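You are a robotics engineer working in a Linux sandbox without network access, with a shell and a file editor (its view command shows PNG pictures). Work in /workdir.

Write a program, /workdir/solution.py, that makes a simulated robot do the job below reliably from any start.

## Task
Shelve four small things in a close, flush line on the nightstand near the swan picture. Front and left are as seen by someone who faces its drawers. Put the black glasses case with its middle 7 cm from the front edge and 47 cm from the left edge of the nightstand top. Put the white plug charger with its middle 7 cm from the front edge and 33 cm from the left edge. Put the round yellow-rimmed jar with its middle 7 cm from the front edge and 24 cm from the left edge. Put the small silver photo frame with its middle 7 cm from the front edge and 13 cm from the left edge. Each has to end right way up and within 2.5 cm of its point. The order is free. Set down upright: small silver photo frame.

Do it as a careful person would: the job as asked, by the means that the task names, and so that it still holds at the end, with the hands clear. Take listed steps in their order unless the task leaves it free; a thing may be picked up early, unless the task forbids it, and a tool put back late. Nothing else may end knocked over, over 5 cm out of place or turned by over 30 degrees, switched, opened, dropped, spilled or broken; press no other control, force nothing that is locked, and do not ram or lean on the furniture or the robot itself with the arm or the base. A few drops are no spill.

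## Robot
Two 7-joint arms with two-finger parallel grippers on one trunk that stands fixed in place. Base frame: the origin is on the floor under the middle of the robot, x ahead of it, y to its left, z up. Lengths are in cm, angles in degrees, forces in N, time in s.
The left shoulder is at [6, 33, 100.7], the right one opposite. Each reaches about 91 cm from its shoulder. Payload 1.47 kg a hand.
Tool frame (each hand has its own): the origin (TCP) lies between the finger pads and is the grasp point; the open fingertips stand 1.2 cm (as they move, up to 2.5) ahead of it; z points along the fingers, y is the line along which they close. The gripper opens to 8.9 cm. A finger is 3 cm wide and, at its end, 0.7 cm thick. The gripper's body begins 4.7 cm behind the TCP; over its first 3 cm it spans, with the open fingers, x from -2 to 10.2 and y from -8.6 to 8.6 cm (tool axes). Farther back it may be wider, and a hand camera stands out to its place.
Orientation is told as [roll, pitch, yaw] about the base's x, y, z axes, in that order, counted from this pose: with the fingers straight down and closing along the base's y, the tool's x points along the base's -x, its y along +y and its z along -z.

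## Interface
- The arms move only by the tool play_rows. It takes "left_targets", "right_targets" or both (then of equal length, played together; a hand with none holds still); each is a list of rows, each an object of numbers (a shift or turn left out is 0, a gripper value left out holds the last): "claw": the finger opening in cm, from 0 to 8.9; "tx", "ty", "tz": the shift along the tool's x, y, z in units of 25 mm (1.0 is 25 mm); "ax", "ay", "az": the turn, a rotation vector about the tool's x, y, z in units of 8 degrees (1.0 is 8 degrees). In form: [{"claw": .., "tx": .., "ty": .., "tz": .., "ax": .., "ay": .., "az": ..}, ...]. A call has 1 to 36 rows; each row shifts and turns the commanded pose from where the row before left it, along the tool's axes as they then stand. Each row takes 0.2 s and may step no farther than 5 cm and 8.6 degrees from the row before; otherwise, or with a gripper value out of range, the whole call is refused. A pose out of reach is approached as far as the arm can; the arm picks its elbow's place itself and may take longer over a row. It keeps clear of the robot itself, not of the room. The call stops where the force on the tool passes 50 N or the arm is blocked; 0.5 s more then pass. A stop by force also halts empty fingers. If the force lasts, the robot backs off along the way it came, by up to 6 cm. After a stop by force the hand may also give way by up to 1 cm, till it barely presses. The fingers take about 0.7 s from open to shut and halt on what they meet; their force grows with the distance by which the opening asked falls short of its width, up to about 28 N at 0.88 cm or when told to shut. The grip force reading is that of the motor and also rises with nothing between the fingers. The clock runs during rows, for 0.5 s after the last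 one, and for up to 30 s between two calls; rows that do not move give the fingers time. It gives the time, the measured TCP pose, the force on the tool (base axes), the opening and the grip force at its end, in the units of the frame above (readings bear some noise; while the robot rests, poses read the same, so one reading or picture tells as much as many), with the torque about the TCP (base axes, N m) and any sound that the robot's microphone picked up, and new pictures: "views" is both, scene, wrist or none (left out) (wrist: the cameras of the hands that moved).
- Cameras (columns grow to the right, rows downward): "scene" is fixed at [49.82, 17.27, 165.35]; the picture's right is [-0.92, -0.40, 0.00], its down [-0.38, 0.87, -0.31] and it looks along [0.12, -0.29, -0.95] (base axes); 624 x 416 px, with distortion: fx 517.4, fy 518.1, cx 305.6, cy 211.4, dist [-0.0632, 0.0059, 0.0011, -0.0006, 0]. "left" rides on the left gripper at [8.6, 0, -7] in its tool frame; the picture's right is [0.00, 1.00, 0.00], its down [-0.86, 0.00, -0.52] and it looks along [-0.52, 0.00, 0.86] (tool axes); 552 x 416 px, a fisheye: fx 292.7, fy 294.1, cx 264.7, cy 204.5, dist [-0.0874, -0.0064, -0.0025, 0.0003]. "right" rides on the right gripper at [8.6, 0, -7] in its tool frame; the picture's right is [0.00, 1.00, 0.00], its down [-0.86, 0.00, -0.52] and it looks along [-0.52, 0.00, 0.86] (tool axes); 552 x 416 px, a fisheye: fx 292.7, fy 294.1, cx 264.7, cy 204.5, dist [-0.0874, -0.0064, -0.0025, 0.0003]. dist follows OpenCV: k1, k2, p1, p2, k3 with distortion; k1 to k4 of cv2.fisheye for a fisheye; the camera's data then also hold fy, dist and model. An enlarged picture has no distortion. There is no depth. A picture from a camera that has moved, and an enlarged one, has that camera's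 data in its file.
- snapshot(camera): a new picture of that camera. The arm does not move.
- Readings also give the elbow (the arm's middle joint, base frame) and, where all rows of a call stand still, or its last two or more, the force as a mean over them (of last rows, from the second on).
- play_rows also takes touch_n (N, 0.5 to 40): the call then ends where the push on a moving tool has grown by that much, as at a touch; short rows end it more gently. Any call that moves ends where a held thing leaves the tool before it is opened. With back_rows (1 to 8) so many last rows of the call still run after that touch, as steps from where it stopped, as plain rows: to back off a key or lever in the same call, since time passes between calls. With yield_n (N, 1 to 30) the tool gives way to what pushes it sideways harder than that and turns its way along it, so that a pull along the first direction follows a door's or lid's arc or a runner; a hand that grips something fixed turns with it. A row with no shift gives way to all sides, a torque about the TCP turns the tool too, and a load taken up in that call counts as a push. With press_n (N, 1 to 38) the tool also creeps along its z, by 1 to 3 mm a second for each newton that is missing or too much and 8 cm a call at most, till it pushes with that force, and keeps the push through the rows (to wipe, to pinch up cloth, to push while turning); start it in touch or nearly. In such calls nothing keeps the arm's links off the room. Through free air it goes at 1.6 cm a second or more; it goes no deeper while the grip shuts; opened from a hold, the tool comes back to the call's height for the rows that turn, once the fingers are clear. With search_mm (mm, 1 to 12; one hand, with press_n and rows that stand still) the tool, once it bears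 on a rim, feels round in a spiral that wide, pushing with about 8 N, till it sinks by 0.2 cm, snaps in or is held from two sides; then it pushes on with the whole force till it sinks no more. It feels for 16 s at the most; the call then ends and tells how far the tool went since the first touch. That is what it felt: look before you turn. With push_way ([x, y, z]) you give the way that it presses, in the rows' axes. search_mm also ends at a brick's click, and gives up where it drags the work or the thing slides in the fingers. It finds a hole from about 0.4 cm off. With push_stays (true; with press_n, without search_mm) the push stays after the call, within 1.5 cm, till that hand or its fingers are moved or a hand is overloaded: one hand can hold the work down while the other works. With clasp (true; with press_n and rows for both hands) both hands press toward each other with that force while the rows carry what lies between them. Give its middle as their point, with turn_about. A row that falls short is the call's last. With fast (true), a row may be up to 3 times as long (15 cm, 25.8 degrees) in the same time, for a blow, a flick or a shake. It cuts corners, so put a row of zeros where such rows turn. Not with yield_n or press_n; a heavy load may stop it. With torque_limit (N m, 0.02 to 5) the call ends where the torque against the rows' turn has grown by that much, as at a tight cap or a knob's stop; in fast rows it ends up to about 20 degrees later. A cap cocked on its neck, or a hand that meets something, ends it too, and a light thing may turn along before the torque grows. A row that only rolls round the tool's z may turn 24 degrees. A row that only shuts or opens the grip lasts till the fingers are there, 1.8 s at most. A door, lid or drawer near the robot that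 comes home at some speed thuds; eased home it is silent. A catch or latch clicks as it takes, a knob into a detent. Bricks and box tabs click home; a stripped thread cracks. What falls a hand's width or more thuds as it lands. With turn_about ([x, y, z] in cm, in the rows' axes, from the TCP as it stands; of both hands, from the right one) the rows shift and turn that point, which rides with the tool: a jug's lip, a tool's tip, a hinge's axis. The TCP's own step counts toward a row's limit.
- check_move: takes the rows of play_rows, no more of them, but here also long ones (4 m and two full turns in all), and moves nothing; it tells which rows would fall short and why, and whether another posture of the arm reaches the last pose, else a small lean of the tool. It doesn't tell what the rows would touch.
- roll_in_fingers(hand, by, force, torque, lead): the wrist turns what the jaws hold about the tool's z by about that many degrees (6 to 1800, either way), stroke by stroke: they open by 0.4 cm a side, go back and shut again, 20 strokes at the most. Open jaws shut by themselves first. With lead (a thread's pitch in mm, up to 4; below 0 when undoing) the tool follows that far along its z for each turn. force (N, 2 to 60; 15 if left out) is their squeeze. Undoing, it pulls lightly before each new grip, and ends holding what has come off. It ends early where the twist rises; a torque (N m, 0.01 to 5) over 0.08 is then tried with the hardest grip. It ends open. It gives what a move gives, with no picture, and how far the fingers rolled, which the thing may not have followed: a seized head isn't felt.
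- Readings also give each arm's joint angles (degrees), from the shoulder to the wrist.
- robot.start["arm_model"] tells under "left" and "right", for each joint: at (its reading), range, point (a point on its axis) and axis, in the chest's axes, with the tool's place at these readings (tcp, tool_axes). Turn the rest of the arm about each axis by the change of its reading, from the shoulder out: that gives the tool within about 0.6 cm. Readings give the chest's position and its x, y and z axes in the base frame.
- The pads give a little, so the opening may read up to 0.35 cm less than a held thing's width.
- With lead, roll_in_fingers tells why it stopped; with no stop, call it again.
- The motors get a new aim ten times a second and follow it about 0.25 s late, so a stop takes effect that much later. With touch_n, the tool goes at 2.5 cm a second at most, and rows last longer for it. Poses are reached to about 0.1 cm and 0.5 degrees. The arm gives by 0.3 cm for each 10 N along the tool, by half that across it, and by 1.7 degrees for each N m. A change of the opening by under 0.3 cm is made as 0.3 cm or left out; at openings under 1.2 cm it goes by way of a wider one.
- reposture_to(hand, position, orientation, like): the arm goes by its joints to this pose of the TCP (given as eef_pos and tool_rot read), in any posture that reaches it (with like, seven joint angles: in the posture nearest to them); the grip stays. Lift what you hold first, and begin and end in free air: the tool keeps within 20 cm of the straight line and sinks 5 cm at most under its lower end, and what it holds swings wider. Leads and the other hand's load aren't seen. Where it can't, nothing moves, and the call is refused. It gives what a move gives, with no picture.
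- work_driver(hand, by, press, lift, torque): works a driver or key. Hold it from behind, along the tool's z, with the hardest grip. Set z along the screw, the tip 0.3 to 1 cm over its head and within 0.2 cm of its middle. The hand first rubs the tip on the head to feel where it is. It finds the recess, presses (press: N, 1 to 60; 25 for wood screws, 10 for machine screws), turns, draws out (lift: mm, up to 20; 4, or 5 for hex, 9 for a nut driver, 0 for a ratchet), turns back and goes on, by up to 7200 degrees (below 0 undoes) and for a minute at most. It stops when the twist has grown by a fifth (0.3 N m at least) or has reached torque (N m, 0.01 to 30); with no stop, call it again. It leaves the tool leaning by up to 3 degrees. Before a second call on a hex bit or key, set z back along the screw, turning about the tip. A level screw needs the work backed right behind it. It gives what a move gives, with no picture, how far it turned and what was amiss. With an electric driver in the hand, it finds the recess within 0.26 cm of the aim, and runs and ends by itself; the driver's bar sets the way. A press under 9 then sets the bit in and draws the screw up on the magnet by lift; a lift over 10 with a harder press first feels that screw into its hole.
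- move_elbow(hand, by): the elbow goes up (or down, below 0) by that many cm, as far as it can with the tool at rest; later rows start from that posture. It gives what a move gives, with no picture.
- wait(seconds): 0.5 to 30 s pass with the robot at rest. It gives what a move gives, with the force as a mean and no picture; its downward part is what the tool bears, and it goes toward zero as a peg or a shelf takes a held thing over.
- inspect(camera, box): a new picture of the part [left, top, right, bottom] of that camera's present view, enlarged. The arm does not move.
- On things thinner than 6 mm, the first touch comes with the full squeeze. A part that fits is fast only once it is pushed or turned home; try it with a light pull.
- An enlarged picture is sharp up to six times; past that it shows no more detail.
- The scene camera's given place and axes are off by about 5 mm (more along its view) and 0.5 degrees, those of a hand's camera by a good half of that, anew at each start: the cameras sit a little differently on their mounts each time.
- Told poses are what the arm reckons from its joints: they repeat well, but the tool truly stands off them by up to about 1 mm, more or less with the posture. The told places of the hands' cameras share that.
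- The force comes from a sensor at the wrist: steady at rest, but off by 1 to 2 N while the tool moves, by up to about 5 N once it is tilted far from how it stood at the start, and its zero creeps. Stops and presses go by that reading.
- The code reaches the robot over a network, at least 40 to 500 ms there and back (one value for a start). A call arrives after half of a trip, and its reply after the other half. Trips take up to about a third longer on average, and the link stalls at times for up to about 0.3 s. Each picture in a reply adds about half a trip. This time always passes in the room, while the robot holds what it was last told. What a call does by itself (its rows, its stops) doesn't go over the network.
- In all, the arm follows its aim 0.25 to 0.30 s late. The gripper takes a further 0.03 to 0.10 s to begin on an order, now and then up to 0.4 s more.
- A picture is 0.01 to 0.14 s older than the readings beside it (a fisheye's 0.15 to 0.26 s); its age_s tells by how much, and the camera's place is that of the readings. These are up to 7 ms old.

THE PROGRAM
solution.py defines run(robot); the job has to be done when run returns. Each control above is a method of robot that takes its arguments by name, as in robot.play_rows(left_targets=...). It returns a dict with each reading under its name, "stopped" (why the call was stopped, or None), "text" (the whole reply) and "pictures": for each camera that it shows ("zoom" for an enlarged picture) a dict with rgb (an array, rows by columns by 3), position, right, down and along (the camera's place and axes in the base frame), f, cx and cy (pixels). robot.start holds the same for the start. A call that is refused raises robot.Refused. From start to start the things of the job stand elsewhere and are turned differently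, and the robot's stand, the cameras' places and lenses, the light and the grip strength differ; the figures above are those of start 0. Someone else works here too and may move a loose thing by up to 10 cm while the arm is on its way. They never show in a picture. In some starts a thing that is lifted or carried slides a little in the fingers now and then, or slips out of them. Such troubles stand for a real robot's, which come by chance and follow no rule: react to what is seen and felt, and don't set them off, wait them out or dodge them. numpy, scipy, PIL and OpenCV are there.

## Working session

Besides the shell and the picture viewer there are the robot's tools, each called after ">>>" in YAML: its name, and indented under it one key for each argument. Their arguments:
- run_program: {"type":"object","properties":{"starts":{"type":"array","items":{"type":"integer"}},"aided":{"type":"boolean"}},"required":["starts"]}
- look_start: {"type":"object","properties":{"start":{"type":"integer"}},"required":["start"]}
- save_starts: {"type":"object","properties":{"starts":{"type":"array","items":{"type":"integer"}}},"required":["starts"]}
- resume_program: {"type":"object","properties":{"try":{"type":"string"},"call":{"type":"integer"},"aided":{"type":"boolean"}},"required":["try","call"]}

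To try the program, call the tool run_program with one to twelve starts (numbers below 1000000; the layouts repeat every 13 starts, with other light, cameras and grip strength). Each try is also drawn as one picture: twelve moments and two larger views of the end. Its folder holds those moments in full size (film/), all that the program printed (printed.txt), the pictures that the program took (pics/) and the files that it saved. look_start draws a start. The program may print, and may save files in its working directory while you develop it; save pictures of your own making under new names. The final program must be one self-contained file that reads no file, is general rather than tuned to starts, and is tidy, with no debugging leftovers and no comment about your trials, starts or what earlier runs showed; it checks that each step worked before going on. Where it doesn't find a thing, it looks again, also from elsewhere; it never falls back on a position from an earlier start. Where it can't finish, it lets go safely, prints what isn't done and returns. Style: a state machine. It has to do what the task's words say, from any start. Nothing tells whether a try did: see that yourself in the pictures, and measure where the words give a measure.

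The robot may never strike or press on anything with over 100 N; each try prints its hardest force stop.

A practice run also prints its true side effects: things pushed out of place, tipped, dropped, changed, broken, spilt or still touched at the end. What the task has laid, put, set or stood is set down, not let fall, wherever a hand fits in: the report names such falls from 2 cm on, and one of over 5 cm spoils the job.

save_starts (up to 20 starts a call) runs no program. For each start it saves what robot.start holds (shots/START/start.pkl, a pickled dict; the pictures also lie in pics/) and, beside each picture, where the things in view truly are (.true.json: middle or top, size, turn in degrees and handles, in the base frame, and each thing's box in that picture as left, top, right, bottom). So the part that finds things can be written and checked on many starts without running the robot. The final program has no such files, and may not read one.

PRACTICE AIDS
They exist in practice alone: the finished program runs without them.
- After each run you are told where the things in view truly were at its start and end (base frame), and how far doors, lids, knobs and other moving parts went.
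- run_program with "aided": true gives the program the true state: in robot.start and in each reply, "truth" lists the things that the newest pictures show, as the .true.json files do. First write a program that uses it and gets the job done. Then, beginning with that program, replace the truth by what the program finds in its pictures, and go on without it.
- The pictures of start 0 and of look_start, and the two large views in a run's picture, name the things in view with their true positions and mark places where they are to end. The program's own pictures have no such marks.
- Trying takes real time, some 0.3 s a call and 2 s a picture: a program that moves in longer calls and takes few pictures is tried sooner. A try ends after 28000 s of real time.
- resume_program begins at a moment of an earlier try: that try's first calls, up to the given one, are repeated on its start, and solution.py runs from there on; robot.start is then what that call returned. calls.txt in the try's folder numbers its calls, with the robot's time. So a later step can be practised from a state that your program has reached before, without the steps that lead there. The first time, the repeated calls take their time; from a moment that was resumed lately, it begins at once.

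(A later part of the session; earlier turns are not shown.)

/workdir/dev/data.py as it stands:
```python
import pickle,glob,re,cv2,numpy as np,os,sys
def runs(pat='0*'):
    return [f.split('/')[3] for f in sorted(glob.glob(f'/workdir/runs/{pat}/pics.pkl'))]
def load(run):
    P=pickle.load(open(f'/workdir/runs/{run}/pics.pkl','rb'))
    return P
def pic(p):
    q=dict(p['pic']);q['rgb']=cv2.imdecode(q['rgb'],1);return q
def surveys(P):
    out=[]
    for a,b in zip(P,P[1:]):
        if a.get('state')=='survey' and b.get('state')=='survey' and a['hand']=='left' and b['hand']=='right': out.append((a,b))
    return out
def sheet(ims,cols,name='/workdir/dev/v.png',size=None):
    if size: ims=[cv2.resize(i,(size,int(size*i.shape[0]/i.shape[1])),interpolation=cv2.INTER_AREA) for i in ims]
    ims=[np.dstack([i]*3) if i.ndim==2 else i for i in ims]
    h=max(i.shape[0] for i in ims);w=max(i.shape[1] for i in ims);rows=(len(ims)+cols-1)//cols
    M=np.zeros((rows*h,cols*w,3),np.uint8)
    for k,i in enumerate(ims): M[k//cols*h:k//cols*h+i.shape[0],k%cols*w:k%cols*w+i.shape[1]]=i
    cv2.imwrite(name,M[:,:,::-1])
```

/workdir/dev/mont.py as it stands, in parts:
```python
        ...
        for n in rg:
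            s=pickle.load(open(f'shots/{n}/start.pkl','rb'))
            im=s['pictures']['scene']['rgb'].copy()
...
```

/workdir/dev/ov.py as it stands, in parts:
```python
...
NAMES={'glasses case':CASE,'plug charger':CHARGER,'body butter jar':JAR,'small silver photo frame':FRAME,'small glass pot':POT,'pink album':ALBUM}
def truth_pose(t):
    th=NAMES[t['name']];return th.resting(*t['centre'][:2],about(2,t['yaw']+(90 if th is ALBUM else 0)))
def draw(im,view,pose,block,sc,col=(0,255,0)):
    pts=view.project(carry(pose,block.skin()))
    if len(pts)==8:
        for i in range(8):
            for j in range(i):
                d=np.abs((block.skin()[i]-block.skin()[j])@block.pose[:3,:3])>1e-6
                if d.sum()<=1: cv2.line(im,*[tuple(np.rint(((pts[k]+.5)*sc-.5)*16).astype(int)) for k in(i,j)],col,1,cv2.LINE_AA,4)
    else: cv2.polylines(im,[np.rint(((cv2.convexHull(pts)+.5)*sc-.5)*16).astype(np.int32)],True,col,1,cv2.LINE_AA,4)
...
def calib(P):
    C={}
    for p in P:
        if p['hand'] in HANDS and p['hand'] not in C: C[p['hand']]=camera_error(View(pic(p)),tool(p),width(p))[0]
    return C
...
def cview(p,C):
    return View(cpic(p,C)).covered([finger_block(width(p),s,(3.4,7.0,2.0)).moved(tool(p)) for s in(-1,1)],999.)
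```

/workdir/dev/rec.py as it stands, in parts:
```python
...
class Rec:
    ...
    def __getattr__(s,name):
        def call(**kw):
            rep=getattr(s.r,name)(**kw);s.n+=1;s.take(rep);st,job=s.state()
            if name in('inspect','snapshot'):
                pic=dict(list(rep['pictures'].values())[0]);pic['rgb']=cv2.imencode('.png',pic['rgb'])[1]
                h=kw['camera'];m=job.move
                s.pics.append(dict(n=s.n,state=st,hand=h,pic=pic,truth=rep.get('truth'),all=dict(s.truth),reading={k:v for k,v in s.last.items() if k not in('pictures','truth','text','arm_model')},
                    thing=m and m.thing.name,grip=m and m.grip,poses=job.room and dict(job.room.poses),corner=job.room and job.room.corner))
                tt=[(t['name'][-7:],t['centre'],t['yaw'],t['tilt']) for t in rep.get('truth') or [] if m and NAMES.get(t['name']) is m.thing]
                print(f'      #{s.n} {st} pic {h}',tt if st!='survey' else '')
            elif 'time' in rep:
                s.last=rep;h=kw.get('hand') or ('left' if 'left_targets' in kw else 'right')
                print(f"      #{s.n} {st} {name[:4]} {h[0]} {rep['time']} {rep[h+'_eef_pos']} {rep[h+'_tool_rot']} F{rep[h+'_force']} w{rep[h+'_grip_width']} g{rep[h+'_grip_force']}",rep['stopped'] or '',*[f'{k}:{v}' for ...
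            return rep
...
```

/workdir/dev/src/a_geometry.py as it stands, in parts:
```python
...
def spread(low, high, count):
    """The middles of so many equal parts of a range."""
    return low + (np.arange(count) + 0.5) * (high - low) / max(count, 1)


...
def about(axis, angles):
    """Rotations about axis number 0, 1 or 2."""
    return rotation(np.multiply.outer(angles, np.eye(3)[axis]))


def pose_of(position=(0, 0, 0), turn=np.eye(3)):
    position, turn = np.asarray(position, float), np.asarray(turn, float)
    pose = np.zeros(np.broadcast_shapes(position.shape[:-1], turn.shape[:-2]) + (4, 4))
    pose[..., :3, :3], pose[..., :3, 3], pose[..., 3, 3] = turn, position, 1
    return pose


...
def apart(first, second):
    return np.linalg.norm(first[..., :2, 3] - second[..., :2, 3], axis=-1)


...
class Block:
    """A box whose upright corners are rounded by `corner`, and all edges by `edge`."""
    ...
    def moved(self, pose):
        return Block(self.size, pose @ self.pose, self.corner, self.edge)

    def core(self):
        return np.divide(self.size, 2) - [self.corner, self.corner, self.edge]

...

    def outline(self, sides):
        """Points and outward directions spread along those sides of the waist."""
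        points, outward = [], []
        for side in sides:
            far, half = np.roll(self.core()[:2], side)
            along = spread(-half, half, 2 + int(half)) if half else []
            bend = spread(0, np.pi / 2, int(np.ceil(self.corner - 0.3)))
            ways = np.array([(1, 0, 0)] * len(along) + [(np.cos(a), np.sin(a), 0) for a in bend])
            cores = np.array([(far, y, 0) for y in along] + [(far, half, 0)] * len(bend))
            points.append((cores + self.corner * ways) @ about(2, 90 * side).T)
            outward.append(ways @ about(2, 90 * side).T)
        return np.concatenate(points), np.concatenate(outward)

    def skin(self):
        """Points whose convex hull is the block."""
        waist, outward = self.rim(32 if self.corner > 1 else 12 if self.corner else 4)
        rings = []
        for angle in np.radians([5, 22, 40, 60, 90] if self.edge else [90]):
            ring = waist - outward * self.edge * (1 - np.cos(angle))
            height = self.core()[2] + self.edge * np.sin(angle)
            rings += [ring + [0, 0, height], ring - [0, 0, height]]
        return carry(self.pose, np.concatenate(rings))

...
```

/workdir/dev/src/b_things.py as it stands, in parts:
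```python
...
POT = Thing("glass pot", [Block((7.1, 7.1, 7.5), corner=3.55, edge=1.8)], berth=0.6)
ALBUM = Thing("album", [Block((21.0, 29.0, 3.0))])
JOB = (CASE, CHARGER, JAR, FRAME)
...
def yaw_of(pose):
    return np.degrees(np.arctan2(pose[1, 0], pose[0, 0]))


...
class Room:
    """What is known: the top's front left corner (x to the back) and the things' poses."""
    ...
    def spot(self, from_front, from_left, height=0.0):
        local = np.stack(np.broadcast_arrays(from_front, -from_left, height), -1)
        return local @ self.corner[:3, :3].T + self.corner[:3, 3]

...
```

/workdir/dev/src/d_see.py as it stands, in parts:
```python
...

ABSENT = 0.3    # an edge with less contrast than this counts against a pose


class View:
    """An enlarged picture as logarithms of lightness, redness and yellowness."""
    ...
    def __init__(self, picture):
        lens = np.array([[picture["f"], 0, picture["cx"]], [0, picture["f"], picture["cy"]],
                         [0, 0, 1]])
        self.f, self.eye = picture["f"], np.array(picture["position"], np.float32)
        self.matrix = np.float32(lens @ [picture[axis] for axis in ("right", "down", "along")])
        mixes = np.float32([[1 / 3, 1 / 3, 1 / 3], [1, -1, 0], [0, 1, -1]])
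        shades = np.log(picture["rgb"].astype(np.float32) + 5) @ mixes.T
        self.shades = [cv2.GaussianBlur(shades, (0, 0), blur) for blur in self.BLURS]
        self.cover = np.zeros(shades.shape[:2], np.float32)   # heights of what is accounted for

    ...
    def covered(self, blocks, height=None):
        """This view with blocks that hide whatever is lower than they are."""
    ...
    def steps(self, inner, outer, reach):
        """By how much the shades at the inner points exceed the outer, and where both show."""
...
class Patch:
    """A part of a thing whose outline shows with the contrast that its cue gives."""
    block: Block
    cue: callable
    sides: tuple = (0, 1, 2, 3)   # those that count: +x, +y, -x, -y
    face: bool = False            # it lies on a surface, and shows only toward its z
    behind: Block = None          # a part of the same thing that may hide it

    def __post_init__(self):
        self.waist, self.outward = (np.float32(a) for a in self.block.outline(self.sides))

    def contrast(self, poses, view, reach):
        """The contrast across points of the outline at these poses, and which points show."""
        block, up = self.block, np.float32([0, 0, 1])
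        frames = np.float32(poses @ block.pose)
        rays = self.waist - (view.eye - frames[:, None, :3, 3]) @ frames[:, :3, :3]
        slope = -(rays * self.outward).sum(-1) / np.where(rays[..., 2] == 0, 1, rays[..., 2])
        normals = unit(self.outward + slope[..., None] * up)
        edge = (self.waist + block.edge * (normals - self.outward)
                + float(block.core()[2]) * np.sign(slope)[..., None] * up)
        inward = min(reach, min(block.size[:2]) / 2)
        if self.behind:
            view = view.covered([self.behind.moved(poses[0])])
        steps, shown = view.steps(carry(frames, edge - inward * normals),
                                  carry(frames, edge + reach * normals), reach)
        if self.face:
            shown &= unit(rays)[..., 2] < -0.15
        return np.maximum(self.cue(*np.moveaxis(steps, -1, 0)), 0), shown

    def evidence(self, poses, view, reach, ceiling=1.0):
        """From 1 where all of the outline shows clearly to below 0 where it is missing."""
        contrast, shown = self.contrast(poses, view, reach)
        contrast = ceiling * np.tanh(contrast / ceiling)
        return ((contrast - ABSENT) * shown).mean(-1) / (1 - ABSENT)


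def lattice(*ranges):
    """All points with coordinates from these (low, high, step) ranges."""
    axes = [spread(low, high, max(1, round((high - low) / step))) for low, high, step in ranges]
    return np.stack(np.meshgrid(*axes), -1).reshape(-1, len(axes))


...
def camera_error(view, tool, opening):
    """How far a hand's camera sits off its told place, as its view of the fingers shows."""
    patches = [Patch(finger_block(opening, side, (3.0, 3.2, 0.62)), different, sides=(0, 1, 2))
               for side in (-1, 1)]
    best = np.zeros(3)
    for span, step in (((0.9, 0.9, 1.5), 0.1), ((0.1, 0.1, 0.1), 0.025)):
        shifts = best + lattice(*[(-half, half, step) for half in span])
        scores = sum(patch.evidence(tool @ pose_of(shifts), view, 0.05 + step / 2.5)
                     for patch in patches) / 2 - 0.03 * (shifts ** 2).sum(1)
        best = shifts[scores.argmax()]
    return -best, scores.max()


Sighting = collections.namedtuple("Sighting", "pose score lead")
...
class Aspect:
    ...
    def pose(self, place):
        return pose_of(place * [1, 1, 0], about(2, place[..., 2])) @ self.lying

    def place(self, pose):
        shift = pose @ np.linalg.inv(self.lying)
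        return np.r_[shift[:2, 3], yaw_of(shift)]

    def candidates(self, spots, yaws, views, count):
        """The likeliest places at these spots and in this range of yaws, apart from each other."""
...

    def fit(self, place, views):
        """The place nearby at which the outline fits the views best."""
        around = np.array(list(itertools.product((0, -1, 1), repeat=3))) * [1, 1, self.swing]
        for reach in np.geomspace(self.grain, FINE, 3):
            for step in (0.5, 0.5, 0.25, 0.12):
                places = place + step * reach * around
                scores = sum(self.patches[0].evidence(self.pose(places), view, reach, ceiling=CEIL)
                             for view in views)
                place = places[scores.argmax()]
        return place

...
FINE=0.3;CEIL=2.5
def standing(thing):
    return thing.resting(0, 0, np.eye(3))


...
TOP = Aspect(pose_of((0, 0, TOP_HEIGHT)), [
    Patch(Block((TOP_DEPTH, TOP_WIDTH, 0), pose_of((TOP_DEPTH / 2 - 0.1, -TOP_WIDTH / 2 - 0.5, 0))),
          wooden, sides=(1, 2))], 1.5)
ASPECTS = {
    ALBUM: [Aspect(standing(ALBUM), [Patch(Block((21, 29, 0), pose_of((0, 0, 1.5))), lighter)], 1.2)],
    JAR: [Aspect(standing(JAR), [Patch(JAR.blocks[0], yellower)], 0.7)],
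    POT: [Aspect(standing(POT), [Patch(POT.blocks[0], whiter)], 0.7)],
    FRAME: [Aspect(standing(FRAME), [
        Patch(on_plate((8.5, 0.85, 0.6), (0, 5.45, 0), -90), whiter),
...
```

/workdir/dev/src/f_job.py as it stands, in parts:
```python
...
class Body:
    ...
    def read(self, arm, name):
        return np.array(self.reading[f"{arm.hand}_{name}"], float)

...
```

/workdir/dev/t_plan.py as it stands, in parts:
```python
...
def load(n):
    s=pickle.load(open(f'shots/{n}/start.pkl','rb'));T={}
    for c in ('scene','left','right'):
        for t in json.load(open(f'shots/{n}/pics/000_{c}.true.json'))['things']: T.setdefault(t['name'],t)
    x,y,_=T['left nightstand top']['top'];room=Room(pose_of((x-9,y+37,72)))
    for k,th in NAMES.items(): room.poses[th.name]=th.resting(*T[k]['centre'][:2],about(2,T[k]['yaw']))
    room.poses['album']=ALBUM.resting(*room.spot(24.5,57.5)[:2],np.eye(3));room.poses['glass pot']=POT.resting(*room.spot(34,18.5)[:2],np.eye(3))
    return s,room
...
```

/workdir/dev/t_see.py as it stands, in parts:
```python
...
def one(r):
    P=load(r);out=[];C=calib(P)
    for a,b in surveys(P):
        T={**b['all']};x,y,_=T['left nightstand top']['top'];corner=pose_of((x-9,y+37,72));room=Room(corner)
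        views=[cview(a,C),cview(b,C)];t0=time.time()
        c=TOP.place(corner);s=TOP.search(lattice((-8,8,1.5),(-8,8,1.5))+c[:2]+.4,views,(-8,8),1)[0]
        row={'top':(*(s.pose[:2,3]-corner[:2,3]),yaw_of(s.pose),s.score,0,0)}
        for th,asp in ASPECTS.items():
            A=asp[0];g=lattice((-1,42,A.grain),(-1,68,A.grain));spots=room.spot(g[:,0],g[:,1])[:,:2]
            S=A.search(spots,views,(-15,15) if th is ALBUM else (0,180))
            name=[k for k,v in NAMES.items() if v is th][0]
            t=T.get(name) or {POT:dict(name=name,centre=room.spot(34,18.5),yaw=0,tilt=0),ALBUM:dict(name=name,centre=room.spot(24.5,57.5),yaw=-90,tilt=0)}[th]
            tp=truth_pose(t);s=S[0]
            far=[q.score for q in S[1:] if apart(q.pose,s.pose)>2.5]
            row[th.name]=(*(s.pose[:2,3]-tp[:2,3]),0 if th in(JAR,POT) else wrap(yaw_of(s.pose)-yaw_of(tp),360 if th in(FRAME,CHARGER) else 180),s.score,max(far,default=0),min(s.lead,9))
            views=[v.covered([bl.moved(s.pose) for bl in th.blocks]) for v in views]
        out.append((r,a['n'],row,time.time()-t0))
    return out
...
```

View /workdir/dev/v.png

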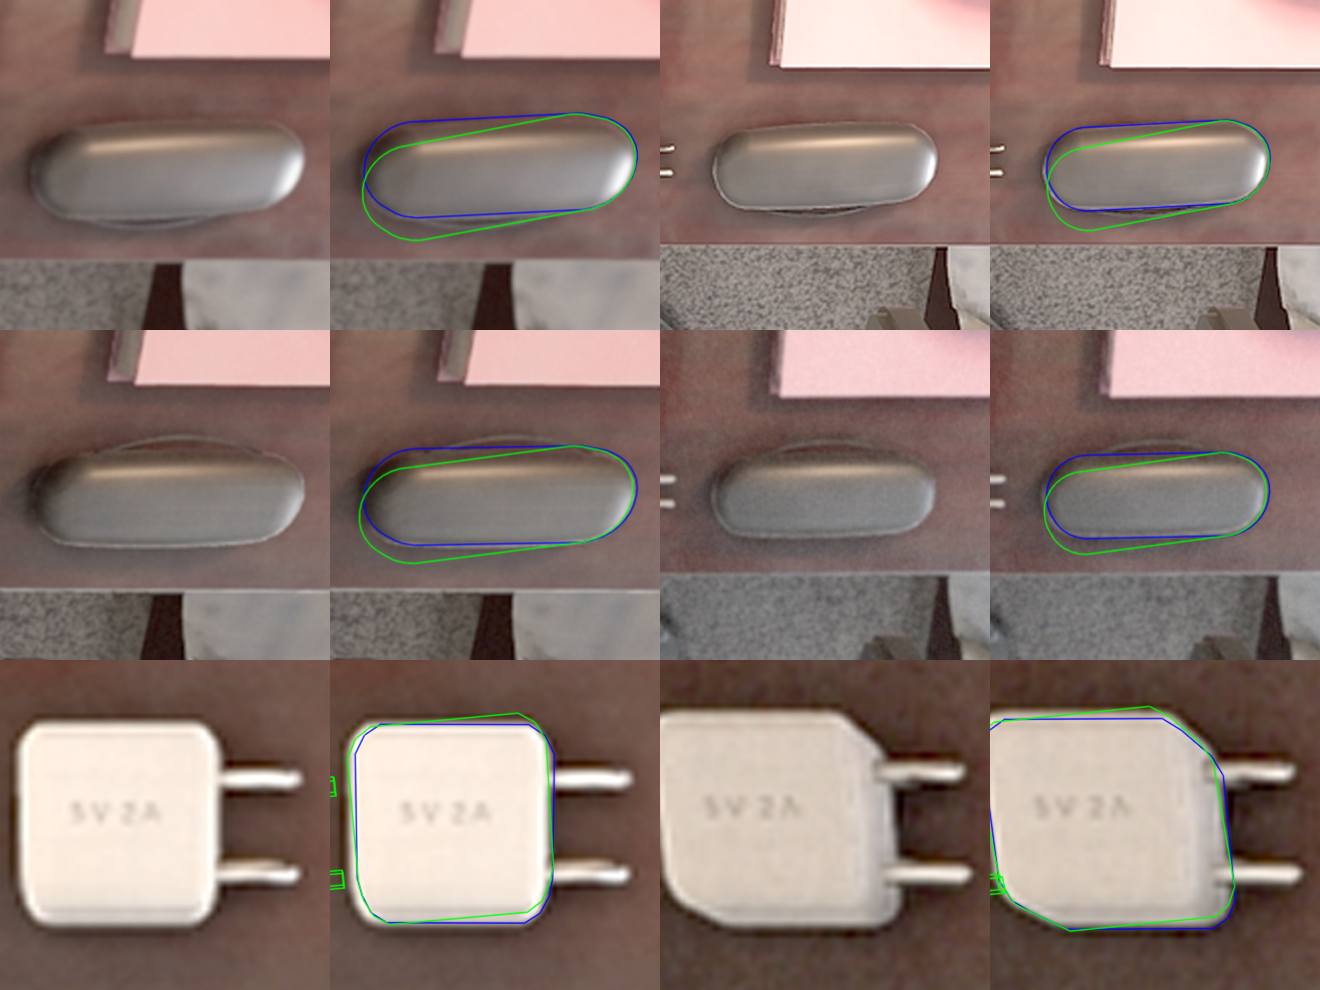

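```bash
cd /workdir; python3 - <<'E'
p='/workdir/dev/src/a_geometry.py';s=open(p).read()
a=s.index("    def outline(self, sides):");b=s.index("    def skin(self):")
s=s[:a]+'''    def outline(self, sides, run):
        """Points and outward directions along those sides of the waist, in runs of so many."""
        points, outward = [], []
        for side in sides:
            far, half = np.roll(self.core()[:2], side)
            along = spread(-half, half, run * (2 + int(half))) if half else []
            bend = spread(0, np.pi / 2, run * int(self.corner + 0.7))
            ways = np.array([(1, 0, 0)] * len(along) + [(np.cos(a), np.sin(a), 0) for a in bend])
            cores = np.array([(far, y, 0) for y in along] + [(far, half, 0)] * len(bend))
            points.append((cores + self.corner * ways) @ about(2, 90 * side).T)
            outward.append(ways @ about(2, 90 * side).T)
        return np.concatenate(points), np.concatenate(outward)

'''+s[b:]
open(p,'w').write(s)
p='/workdir/dev/src/d_see.py';s=open(p).read()
s=s.replace('''    behind: Block = None          # a part of the same thing that may hide it

    def __post_init__(self):
        self.waist, self.outward = (np.float32(a) for a in self.block.outline(self.sides))
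''','''    behind: Block = None          # a part of the same thing that may hide it
    run: int = 1                  # so many neighbouring points are averaged against the grain

    def __post_init__(self):
        self.waist, self.outward = np.float32(self.block.outline(self.sides, self.run))
''')
s=s.replace('''        return np.maximum(self.cue(*np.moveaxis(steps, -1, 0)), 0), shown
''','''        steps = steps.reshape(len(poses), -1, self.run, 3).mean(2)
        shown = shown.reshape(len(poses), -1, self.run).all(2)
        return np.maximum(self.cue(*np.moveaxis(steps, -1, 0)), 0), shown
''')
open(p,'w').write(s)
E
cat > dev/t_fine.py <<'E'
exec(open('/workdir/dev/ov.py').read())
np.set_printoptions(precision=2,suppress=True,linewidth=170)
import multiprocessing as mp
def mk(a,b,c): return lambda l,r,y:np.sqrt((l/a)**2+(r/b)**2+(y/c)**2)
CFG=[(mk(.3,.15,.2),0.15,1,0),(mk(.3,.15,.2),0.15,2.5,0),(mk(.15,.1,.2),0.15,1,0),(mk(.15,.1,.2),0.1,1,0),(mk(.15,.1,.2),0.15,2.5,0),(mk(.15,.1,.2),0.15,1,.5),(mk(.3,.15,.2),0.15,4,.5)]
def one(r):
    P=load(r);C=calib(P);out=[];S=surveys(P)
    for a,b in [S[0],S[2],S[-1]]:
        views=[cview(a,C),cview(b,C)];T=b['all']
        for th in JOB:
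            name=[k for k,v in NAMES.items() if v is th][0]
            if T[name]['tilt']>20:continue
            A=ASPECTS[th][0];t=A.place(truth_pose(T[name]));p0=A.fit(t,views);res=[p0-t]
            for cue,reach,ceil,w in CFG:
                pa=Patch(A.patches[0].block,cue,run=5);pl=p0
                for span,step in((.9,.16),(.12,.05)):
                    G=pl+lattice((-span,span,step),(-span,span,step),(-span,span,step if A.swing else 9))*[1,1,A.swing];Q=A.pose(G)
                    sc=sum(pa.evidence(Q,v,reach,ceil)+(w*A.patches[0].evidence(Q,v,.25,2.5) if w else 0) for v in views);pl=G[sc.argmax()]
                res.append(pl-t)
            out.append((th.name,res))
    return out
res=sum(mp.Pool(2).map(one,runs('010*')+runs('008*')),[])
for th in JOB:
    M=np.array([x[1] for x in res if x[0]==th.name]);print(th.name,len(M))
    for k in range(M.shape[1]): print('   ',k-1,M[:,k].mean(0),M[:,k].std(0),abs(M[:,k]).max(0))
E
time OMP_NUM_THREADS=1 python3 dev/t_fine.py
```

```text
glasses case 48
    -1 [-0.2   0.14  0.62] [0.22 0.14 2.36] [0.9  0.71 8.53]
    0 [-0.13  0.22 -0.11] [0.14 0.16 0.83] [0.42 0.92 3.05]
    1 [-0.12  0.18 -0.05] [0.14 0.13 0.61] [0.42 0.44 1.9 ]
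    2 [-0.12  0.24 -0.07] [0.15 0.15 0.89] [0.37 0.87 2.7 ]
    3 [-0.12  0.23 -0.13] [0.15 0.16 0.92] [0.39 0.92 2.73]
    4 [-0.13  0.2  -0.06] [0.14 0.15 0.7 ] [0.42 0.48 1.9 ]
    5 [-0.12  0.2  -0.1 ] [0.14 0.18 0.72] [0.34 0.92 2.  ]
    6 [-0.12  0.18 -0.05] [0.14 0.14 0.58] [0.42 0.44 1.9 ]
plug charger 48
    -1 [-0.1   0.04 -0.44] [0.13 0.12 1.93] [0.35 0.35 4.74]
    0 [-0.08  0.06  0.09] [0.12 0.13 1.77] [0.3  0.4  6.14]
    1 [-0.07  0.05  0.01] [0.13 0.11 0.86] [0.3  0.27 1.84]
    2 [-0.08  0.05 -0.37] [0.12 0.14 2.62] [0.28 0.4  8.64]
    3 [-0.08  0.06  0.1 ] [0.12 0.12 1.9 ] [0.3  0.37 7.39]
    4 [-0.08  0.06  0.25] [0.12 0.12 1.47] [0.3  0.4  3.63]
    5 [-0.09  0.05  0.04] [0.13 0.12 2.19] [0.35 0.4  5.81]
    6 [-0.06  0.04 -0.05] [0.13 0.12 0.73] [0.3  0.29 2.02]
jar 48
    -1 [-0.05  0.12  0.  ] [0.13 0.11 0.  ] [0.3 0.4 0. ]
    0 [-0.1   0.08  0.  ] [0.12 0.11 0.  ] [0.35 0.32 0.  ]
    1 [-0.09  0.06  0.  ] [0.12 0.1  0.  ] [0.38 0.32 0.  ]
    2 [-0.03  0.06  0.  ] [0.14 0.12 0.  ] [0.35 0.32 0.  ]
    3 [-0.04  0.05  0.  ] [0.14 0.12 0.  ] [0.35 0.32 0.  ]
    4 [-0.04  0.04  0.  ] [0.14 0.11 0.  ] [0.35 0.27 0.  ]
    5 [-0.07  0.11  0.  ] [0.12 0.11 0.  ] [0.3  0.37 0.  ]
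    6 [-0.09  0.07  0.  ] [0.11 0.1  0.  ] [0.38 0.32 0.  ]
photo frame 47
    -1 [-0.08 -0.01  0.05] [0.16 0.1  0.42] [0.4  0.28 0.89]
    0 [-0.08  0.03 -0.16] [0.13 0.11 0.58] [0.29 0.33 1.68]
    1 [-0.09  0.02 -0.08] [0.12 0.11 0.44] [0.29 0.35 1.03]
    2 [-0.08  0.04 -0.21] [0.14 0.13 0.78] [0.32 0.33 1.72]
    3 [-0.07  0.02 -0.2 ] [0.12 0.13 0.63] [0.3  0.38 1.85]
    4 [-0.08  0.02 -0.16] [0.12 0.11 0.53] [0.29 0.33 1.56]
    5 [-0.09  0.01  0.03] [0.13 0.11 0.4 ] [0.29 0.31 0.84]
    6 [-0.09  0.01 -0.03] [0.12 0.11 0.41] [0.33 0.35 1.  ]
real	0m30.888s
user	0m58.248s
sys	0m2.452s
```

```bash
cd /workdir; python3 - <<'E'
p='/workdir/dev/src/d_see.py';s=open(p).read()
s=s.replace("(3.0, 3.2, 0.62)","(3.12, 3.2, 0.62)")
a=s.index("    def fit(self, place, views):");b=s.index("def standing(thing):")
s=s[:a]+'''    def around(self, place, span, step):
        turn_step = step if self.swing else 2 * span
        return place + lattice(*[(-span, span, step)] * 2, (-span, span, turn_step)) * [
            1, 1, self.swing]

    def fit(self, place, views):
        """The place nearby at which the outline fits the views best."""
        for share in (1, 1, 0.5, 0.5, 0.25):
            step = share * self.grain / 2
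            places = self.around(place, 1.5 * step, step)
            place = places[sum(self.patches[0].evidence(self.pose(places), view, step + 0.2, 2.5)
                               for view in views).argmax()]
        return place

    def polish(self, place, views):
        """The same by the sharp edges alone, which shading and shadows do not mislead."""
        sharp = Patch(self.patches[0].block, different, self.patches[0].sides, run=5)
        for span, step in ((0.9, 0.16), (0.125, 0.05)):
            places = self.around(place, span, step)
            poses = self.pose(places)
            place = places[sum(sharp.evidence(poses, view, SHARP, 4.0)
                               + self.patches[0].evidence(poses, view, 0.25, 2.5) / 2
                               for view in views).argmax()]
        return place

    def sighting(self, place, views):
        """What the views say for the place, and for the better way round there."""
        ways = self.pose(place + [[0, 0, 0], [0, 0, 180]])
        scores = np.array([[[patch.evidence(way[None], view, 0.3)[0] for view in views]
                            for patch in self.patches] for way in ways]).mean(-1)
        details = scores[:, 1:].sum(1)
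        return Sighting(ways[details.argmax()], scores[0, 0] + details.max() / 2,
                        np.ptp(details) if self.patches[1:] else np.inf)

    def search(self, spots, views, yaws=(0, 180), count=3):
        sightings = [self.sighting(self.polish(self.fit(place, views), views), views)
                     for place in self.candidates(spots, yaws, views, count)]
        return sorted(sightings, key=lambda sighting: -sighting.score)


'''+s[b:]
s=s.replace("ABSENT = 0.3    # an edge with less contrast than this counts against a pose\n","ABSENT = 0.3    # an edge with less contrast than this counts against a pose\nSHARP = 0.15    # how far to each side of a sharp edge its shades are compared\n")
open(p,'w').write(s)
p='/workdir/dev/t_see.py';s=open(p).read()
s=s.replace("        for th,asp in","        views=[v.covered([Block((10,50,100),pose_of((46.4,-45.5,49),about(1,6))).moved(s.pose)],78.) for v in views]\n        for th,asp in")
open(p,'w').write(s)
E
OMP_NUM_THREADS=1 python3 dev/t_see.py '010*' '008*' 2>&1 | tail -50
cat > dev/t_close.py <<'E'
exec(open('/workdir/dev/ov.py').read())
np.set_printoptions(precision=2,suppress=True,linewidth=170)
import multiprocessing as mp
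def check(th,pose,view):
    A=ASPECTS[th][0];pa=Patch(th.blocks[0],different,run=5);G=A.around(A.place(pose),.55,.1);Q=A.pose(G)
    c,sh=pa.contrast(Q,view,SHARP);c=np.tanh(c);out=pa.outward.reshape(-1,5,3).mean(1)
    ev=((c-ABSENT)*sh).mean(1);k=np.argmax(ev)
    W=np.maximum(out@np.array([[1,0,0],[0,1,0],[-1,0,0],[0,-1,0]]).T,0)**2*sh[k][:,None]
    side=(c[k]@W+0.6*1)/(W.sum(0)+1)
    return (c[k]*sh[k]).sum()/max(sh[k].sum(),1),side.min(),sh[k].mean(),*(G[k]-A.place(pose))
def one(r):
    P=load(r);C=calib(P);out=[];rng=np.random.default_rng(0)
    for p in P:
        if p['state'] not in('aim','grasp'):continue
        name=[k for k,v in NAMES.items() if v.name==p['thing']][0];th=NAMES[name];t=p['all'][name];v=cview(p,C)
        v=v.covered([b.moved(p['poses'][o.name]) for o in JOB+(POT,ALBUM) if o is not th and o.name in p['poses'] for b in o.blocks])
        tp=truth_pose(t);exp=p['poses'][th.name]
        if t['tilt']>10 or apart(tp,exp)>2: out.append((th.name,p['state'],'moved',check(th,exp,v),r,p['n']));continue
        out.append((th.name,p['state'],'pos',check(th,tp,v),r,p['n']))
        for k in range(8):
            a=rng.uniform(0,6.3);d=rng.uniform(2,7);q=pose_of(tp[:3,3]+[d*np.cos(a),d*np.sin(a),0],about(2,rng.normal()*6)@tp[:3,:3])
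            out.append((th.name,p['state'],'neg',check(th,q,v),r,p['n']))
    return out
res=sum(mp.Pool(2).map(one,runs('010*')+runs('008*')),[])
for th in JOB:
  for st in('aim','grasp'):
    g=lambda k:np.array([x[3] for x in res if x[:3]==(th.name,st,k)])
    p,n=g('pos'),g('neg');print(th.name,st,'pos mean',np.sort(p[:,0])[:3],'side',np.sort(p[:,1])[:3],'shown %.2f'%p[:,2].min(),'| neg mean',np.percentile(n[:,0],[50,90,99]),'side',np.percentile(n[:,1],[50,90,99]),'err',p[:,3:].std(0))
for x in res:
    if x[2]=='moved':print(x[0],x[1],np.array(x[3]),x[4:])
E
OMP_NUM_THREADS=1 python3 dev/t_close.py
```

```text
87 surveys, time 3.6939512970803796
top           mean [ 0.01  0.05 -0.1 ] sd [0.14 0.12 0.15] max [0.4  0.38 0.37] score min/med [0.24 0.49] rival max 0.00 margin 0.24 lead min 0.00
album         mean [-0.22  0.21 -0.08] sd [0.13 0.21 0.35] max [0.58 0.93 1.63] score min/med [0.26 0.34] rival max 0.14 margin 0.20 lead min 9.00
      BAD 008_start1 5 [-0.36  0.97  0.    0.24  0.11  9.  ]
      BAD 008_start1 27 [-0.42  1.33 -0.2   0.2   0.03  9.  ]
      BAD 008_start1 75 [-0.37  1.   -0.14  0.32  0.06  9.  ]
      BAD 008_start1 92 [-0.37  0.95  0.    0.31  0.06  9.  ]
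      BAD 008_start1 116 [-0.42  0.95 -0.34  0.31  0.05  9.  ]
jar           mean [-0.09  0.07  0.  ] sd [0.12 0.11 0.  ] max [0.4 0.4 0. ] score min/med [0.69 0.81] rival max 0.04 margin 0.68 lead min 9.00
glass pot     mean [0.   0.03 0.  ] sd [0.15 0.15 0.  ] max [0.38 0.45 0.  ] score min/med [0.41 0.8 ] rival max 0.44 margin 0.03 lead min 9.00
photo frame   mean [-0.09  0.01 -0.08] sd [0.11 0.1  0.41] max [0.31 0.36 0.85] score min/med [0.54 1.06] rival max 0.27 margin 0.36 lead min 0.43
      BAD 008_start9 83 [  6.52   2.3  -61.33   0.04   0.04   0.04]
plug charger  mean [-0.06  0.05 -0.24] sd [0.12 0.12 0.82] max [0.33 0.3  2.42] score min/med [0.64 1.43] rival max 0.11 margin 0.76 lead min 0.62
glasses case  mean [-0.13  0.18 -0.05] sd [0.12 0.14 0.4 ] max [0.41 0.44 0.98] score min/med [0.49 0.64] rival max 0.35 margin 0.25 lead min 9.00
glasses case aim pos mean [0.69 0.74 0.75] side [0.49 0.58 0.6 ] shown 0.73 | neg mean [0.27 0.51 0.58] side [0.18 0.27 0.38] err [0.08 0.08 0.82]
glasses case grasp pos mean [0.75 0.76 0.77] side [0.6 0.6 0.6] shown 0.53 | neg mean [0.37 0.6  0.87] side [0.23 0.4  0.6 ] err [0.16 0.12 1.2 ]
plug charger aim pos mean [1. 1. 1.] side [0.91 0.92 0.92] shown 1.00 | neg mean [0.32 0.46 0.65] side [0.26 0.32 0.36] err [0.07 0.15 1.3 ]
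plug charger grasp pos mean [0.98 0.99 0.99] side [0.85 0.89 0.9 ] shown 1.00 | neg mean [0.42 0.62 0.8 ] side [0.31 0.47 0.6 ] err [0.06 0.14 1.14]
jar aim pos mean [0.99 0.99 0.99] side [0.9  0.91 0.91] shown 1.00 | neg mean [0.41 0.53 0.58] side [0.27 0.33 0.42] err [0.05 0.08 0.  ]
jar grasp pos mean [0.8  0.81 0.82] side [0.45 0.48 0.5 ] shown 0.62 | neg mean [0.49 0.8  0.94] side [0.42 0.6  0.6 ] err [0.36 0.23 0.  ]
photo frame aim pos mean [0.84 0.84 0.85] side [0.61 0.61 0.66] shown 1.00 | neg mean [0.49 0.75 0.83] side [0.26 0.48 0.66] err [0.27 0.14 1.3 ]
photo frame grasp pos mean [0.77 0.81 0.83] side [0.32 0.52 0.63] shown 0.77 | neg mean [0.47 0.69 0.87] side [0.31 0.54 0.6 ] err [0.3  0.22 2.68]
photo frame aim [ 0.31  0.3   0.96 -0.2  -0.5  -6.74] ('010_start23', 120)
glasses case grasp [ 0.42  0.26  0.67 -0.3   0.    1.45] ('010_start35', 14)
glasses case aim [ 0.19  0.12  0.7   0.5  -0.5  -3.63] ('010_start44', 11)
photo frame aim [ 0.28  0.2   1.    0.2  -0.5  -2.7 ] ('008_start9', 80)
```

```bash
cd /workdir; sed -i 's/pose_of((0, 0, 1.5))), lighter)\]/pose_of((0, 0, 1.5))), lighter, sides=(1, 2))]/' dev/src/d_see.py
cat > dev/t_scene.py <<'E'
exec(open('/workdir/dev/ov.py').read())
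import json,time
np.set_printoptions(precision=2,suppress=True,linewidth=170)
def undist(q):
    q=dict(q);K=np.array([[q['f'],0,q['cx']],[0,q.get('fy',q['f']),q['cy']],[0,0,1]]);N=K.copy();N[1,1]=q['f']
    q['rgb']=cv2.undistort(q['rgb'],K,np.array(q['dist']),None,N);return q
items=[]
for n in range(20):
    s=pickle.load(open(f'shots/{n}/start.pkl','rb'));T={t['name']:t for c in('scene','left','right') for t in json.load(open(f'shots/{n}/pics/000_{c}.true.json'))['things']};items.append((n,s,T))
for r in runs('010*'):
    s=pickle.load(open(f'runs/{r}/start.pkl','rb'));items.append((r[9:],s,{t['name']:t for t in s['truth']}))
ims=[]
for n,s,T in items:
    q=undist(s['pictures']['scene']);v=View(q);x,y,_=T['left nightstand top']['top'];corner=pose_of((x-9,y+37,72));room=Room(corner);t0=time.time()
    S=TOP.search(lattice((50,110,1.5),(-50,20,1.5)),[v],(-20,20),3);a=S[0]
    A=ASPECTS[ALBUM][0];g=lattice((0,40,1.2),(10,70,1.2));b=A.search(Room(a.pose).spot(g[:,0],g[:,1])[:,:2],[v],(-15,15),3)
    print(n,np.round(q['position']),a.pose[:2,3]-corner[:2,3],'%.1f'%yaw_of(a.pose),np.array([z.score for z in S]),'album',b[0].pose[:2,3]-room.spot(24.5,57.5)[:2],np.array([z.score for z in b]),'%.1fs'%(time.time()-t0))
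    im=q['rgb'].copy();draw(im,v,a.pose,TOP.patches[0].block,1);draw(im,v,b[0].pose,A.patches[0].block,1);cv2.putText(im,str(n),(5,30),0,1,(0,255,0),2);ims.append(im)
sheet(ims,6,size=300)
E
OMP_NUM_THREADS=1 python3 dev/t_scene.py
```

```text
0 [ 50.  17. 165.] [0.94 0.41] -0.4 [0.67 0.43 0.36] album [0.3  0.52] [0.78 0.25 0.19] 0.7s
1 [ 73.  -9. 172.] [-0.45 -0.25] 0.3 [0.63 0.4  0.25] album [-0.06 -0.27] [0.97 0.33 0.31] 0.7s
2 [ 55.  13. 170.] [-0.18  0.5 ] 0.1 [0.42 0.42 0.07] album [-0.51  1.81] [0.81 0.27 0.25] 0.7s
3 [ 72. -12. 171.] [ 0.15 -0.9 ] 0.2 [0.41 0.41 0.33] album [ 0.66 -1.3 ] [0.93 0.37 0.3 ] 0.7s
4 [ 24. -24. 170.] [-1.31  0.46] -0.1 [0.63 0.39 0.19] album [-2.12  5.67] [0.46 0.37 0.36] 0.8s
5 [ 76. -18. 170.] [ 0.48 -0.61] -0.3 [0.6  0.41 0.21] album [ 0.2  -0.54] [0.66 0.65 0.21] 0.7s
6 [ 58. -23. 172.] [ 0.42 -0.22] 0.3 [0.49 0.36 0.18] album [0.73 0.06] [0.7  0.29 0.27] 0.7s
7 [ 47.  -5. 173.] [-0.08  0.4 ] -0.3 [ 0.26  0.02 -0.05] album [0.43 0.05] [0.91 0.34 0.11] 0.7s
8 [ 46. -25. 171.] [-0.71 -0.04] 0.3 [0.42 0.33 0.03] album [-0.26 -0.26] [ 0.61  0.31 -0.07] 0.7s
9 [ 56. -22. 174.] [-0.52  1.34] -0.1 [0.48 0.32 0.07] album [-0.37  0.9 ] [0.79 0.2  0.2 ] 0.7s
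10 [ 83. -36. 167.] [-0.22 -1.05] -0.2 [0.63 0.63 0.63] album [-0.64 -0.44] [0.38 0.25 0.24] 0.7s
11 [ 57. -25. 171.] [-0.98  0.68] 0.6 [0.49 0.16 0.07] album [-0.25  0.64] [0.73 0.28 0.21] 0.7s
12 [ 79.  -0. 168.] [0.18 0.1 ] -0.1 [0.46 0.46 0.42] album [-0.11  0.55] [0.84 0.14 0.02] 0.7s
13 [ 88.  -9. 169.] [0.11 0.66] -0.2 [0.61 0.4  0.21] album [-0.11  0.56] [0.59 0.2  0.01] 0.7s
14 [ 85. -24. 169.] [-0.84  0.48] -0.3 [0.48 0.46 0.19] album [-0.95  0.28] [0.63 0.26 0.06] 0.7s
15 [ 84.   5. 172.] [0.02 0.28] 0.4 [0.37 0.22 0.14] album [0.5 0.1] [0.9  0.29 0.24] 0.7s
16 [ 79.   3. 168.] [0.58 0.25] -0.4 [0.31 0.27 0.12] album [0.21 0.38] [0.85 0.19 0.17] 0.7s
17 [ 74.  -4. 173.] [-0.09 -1.16] 0.0 [0.52 0.28 0.13] album [-0.14 -1.02] [0.93 0.39 0.23] 0.7s
18 [ 50. -17. 172.] [0.06 0.04] -0.0 [0.65 0.65 0.2 ] album [ 0.21 -0.26] [0.8  0.22 0.19] 0.7s
19 [ 80. -31. 167.] [-1.55 -0.05] 0.2 [0.76 0.76 0.76] album [-1.28 -0.43] [0.49 0.35 0.05] 0.7s
20 [ 51.   5. 174.] [0.08 0.02] -0.1 [0.65 0.29 0.28] album [-0.1   0.73] [0.9  0.45 0.13] 0.8s
21 [ 80. -11. 169.] [-0.39  0.01] 0.3 [0.72 0.72 0.43] album [-0.06 -0.07] [0.76 0.26 0.07] 0.7s
23 [ 50. -18. 175.] [-0.1   0.44] -0.4 [0.55 0.55 0.26] album [-0.71  0.27] [0.87 0.39 0.21] 0.7s
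24 [ 27. -13. 168.] [-0.36 -0.13] 0.0 [0.7  0.7  0.42] album [-1.71 -0.38] [0.5  0.16 0.12] 0.7s
26 [ 75.  -1. 170.] [-1.58  0.59] 0.4 [0.51 0.34 0.15] album [-0.95  0.24] [ 0.93  0.28 -0.02] 0.7s
30 [ 65.  16. 168.] [0.2  0.34] -0.1 [0.45 0.27 0.24] album [0.02 1.08] [0.86 0.28 0.22] 0.7s
31 [ 85.  -2. 166.] [ 0.13 -0.69] -0.2 [0.52 0.52 0.25] album [-0.15 -0.73] [0.73 0.3  0.02] 0.7s
35 [ 77. -31. 169.] [ 0.04 -0.32] 0.5 [0.67 0.67 0.67] album [0.88 0.25] [ 0.39  0.37 -0.02] 0.7s
43 [ 80. -36. 169.] [-0.7  -0.67] -0.2 [0.56 0.22 0.03] album [-0.66 -0.77] [0.39 0.33 0.24] 0.7s
44 [ 76. -23. 170.] [-0.58  0.69] -0.1 [0.64 0.64 0.22] album [-0.7   0.75] [0.75 0.71 0.28] 0.7s
```

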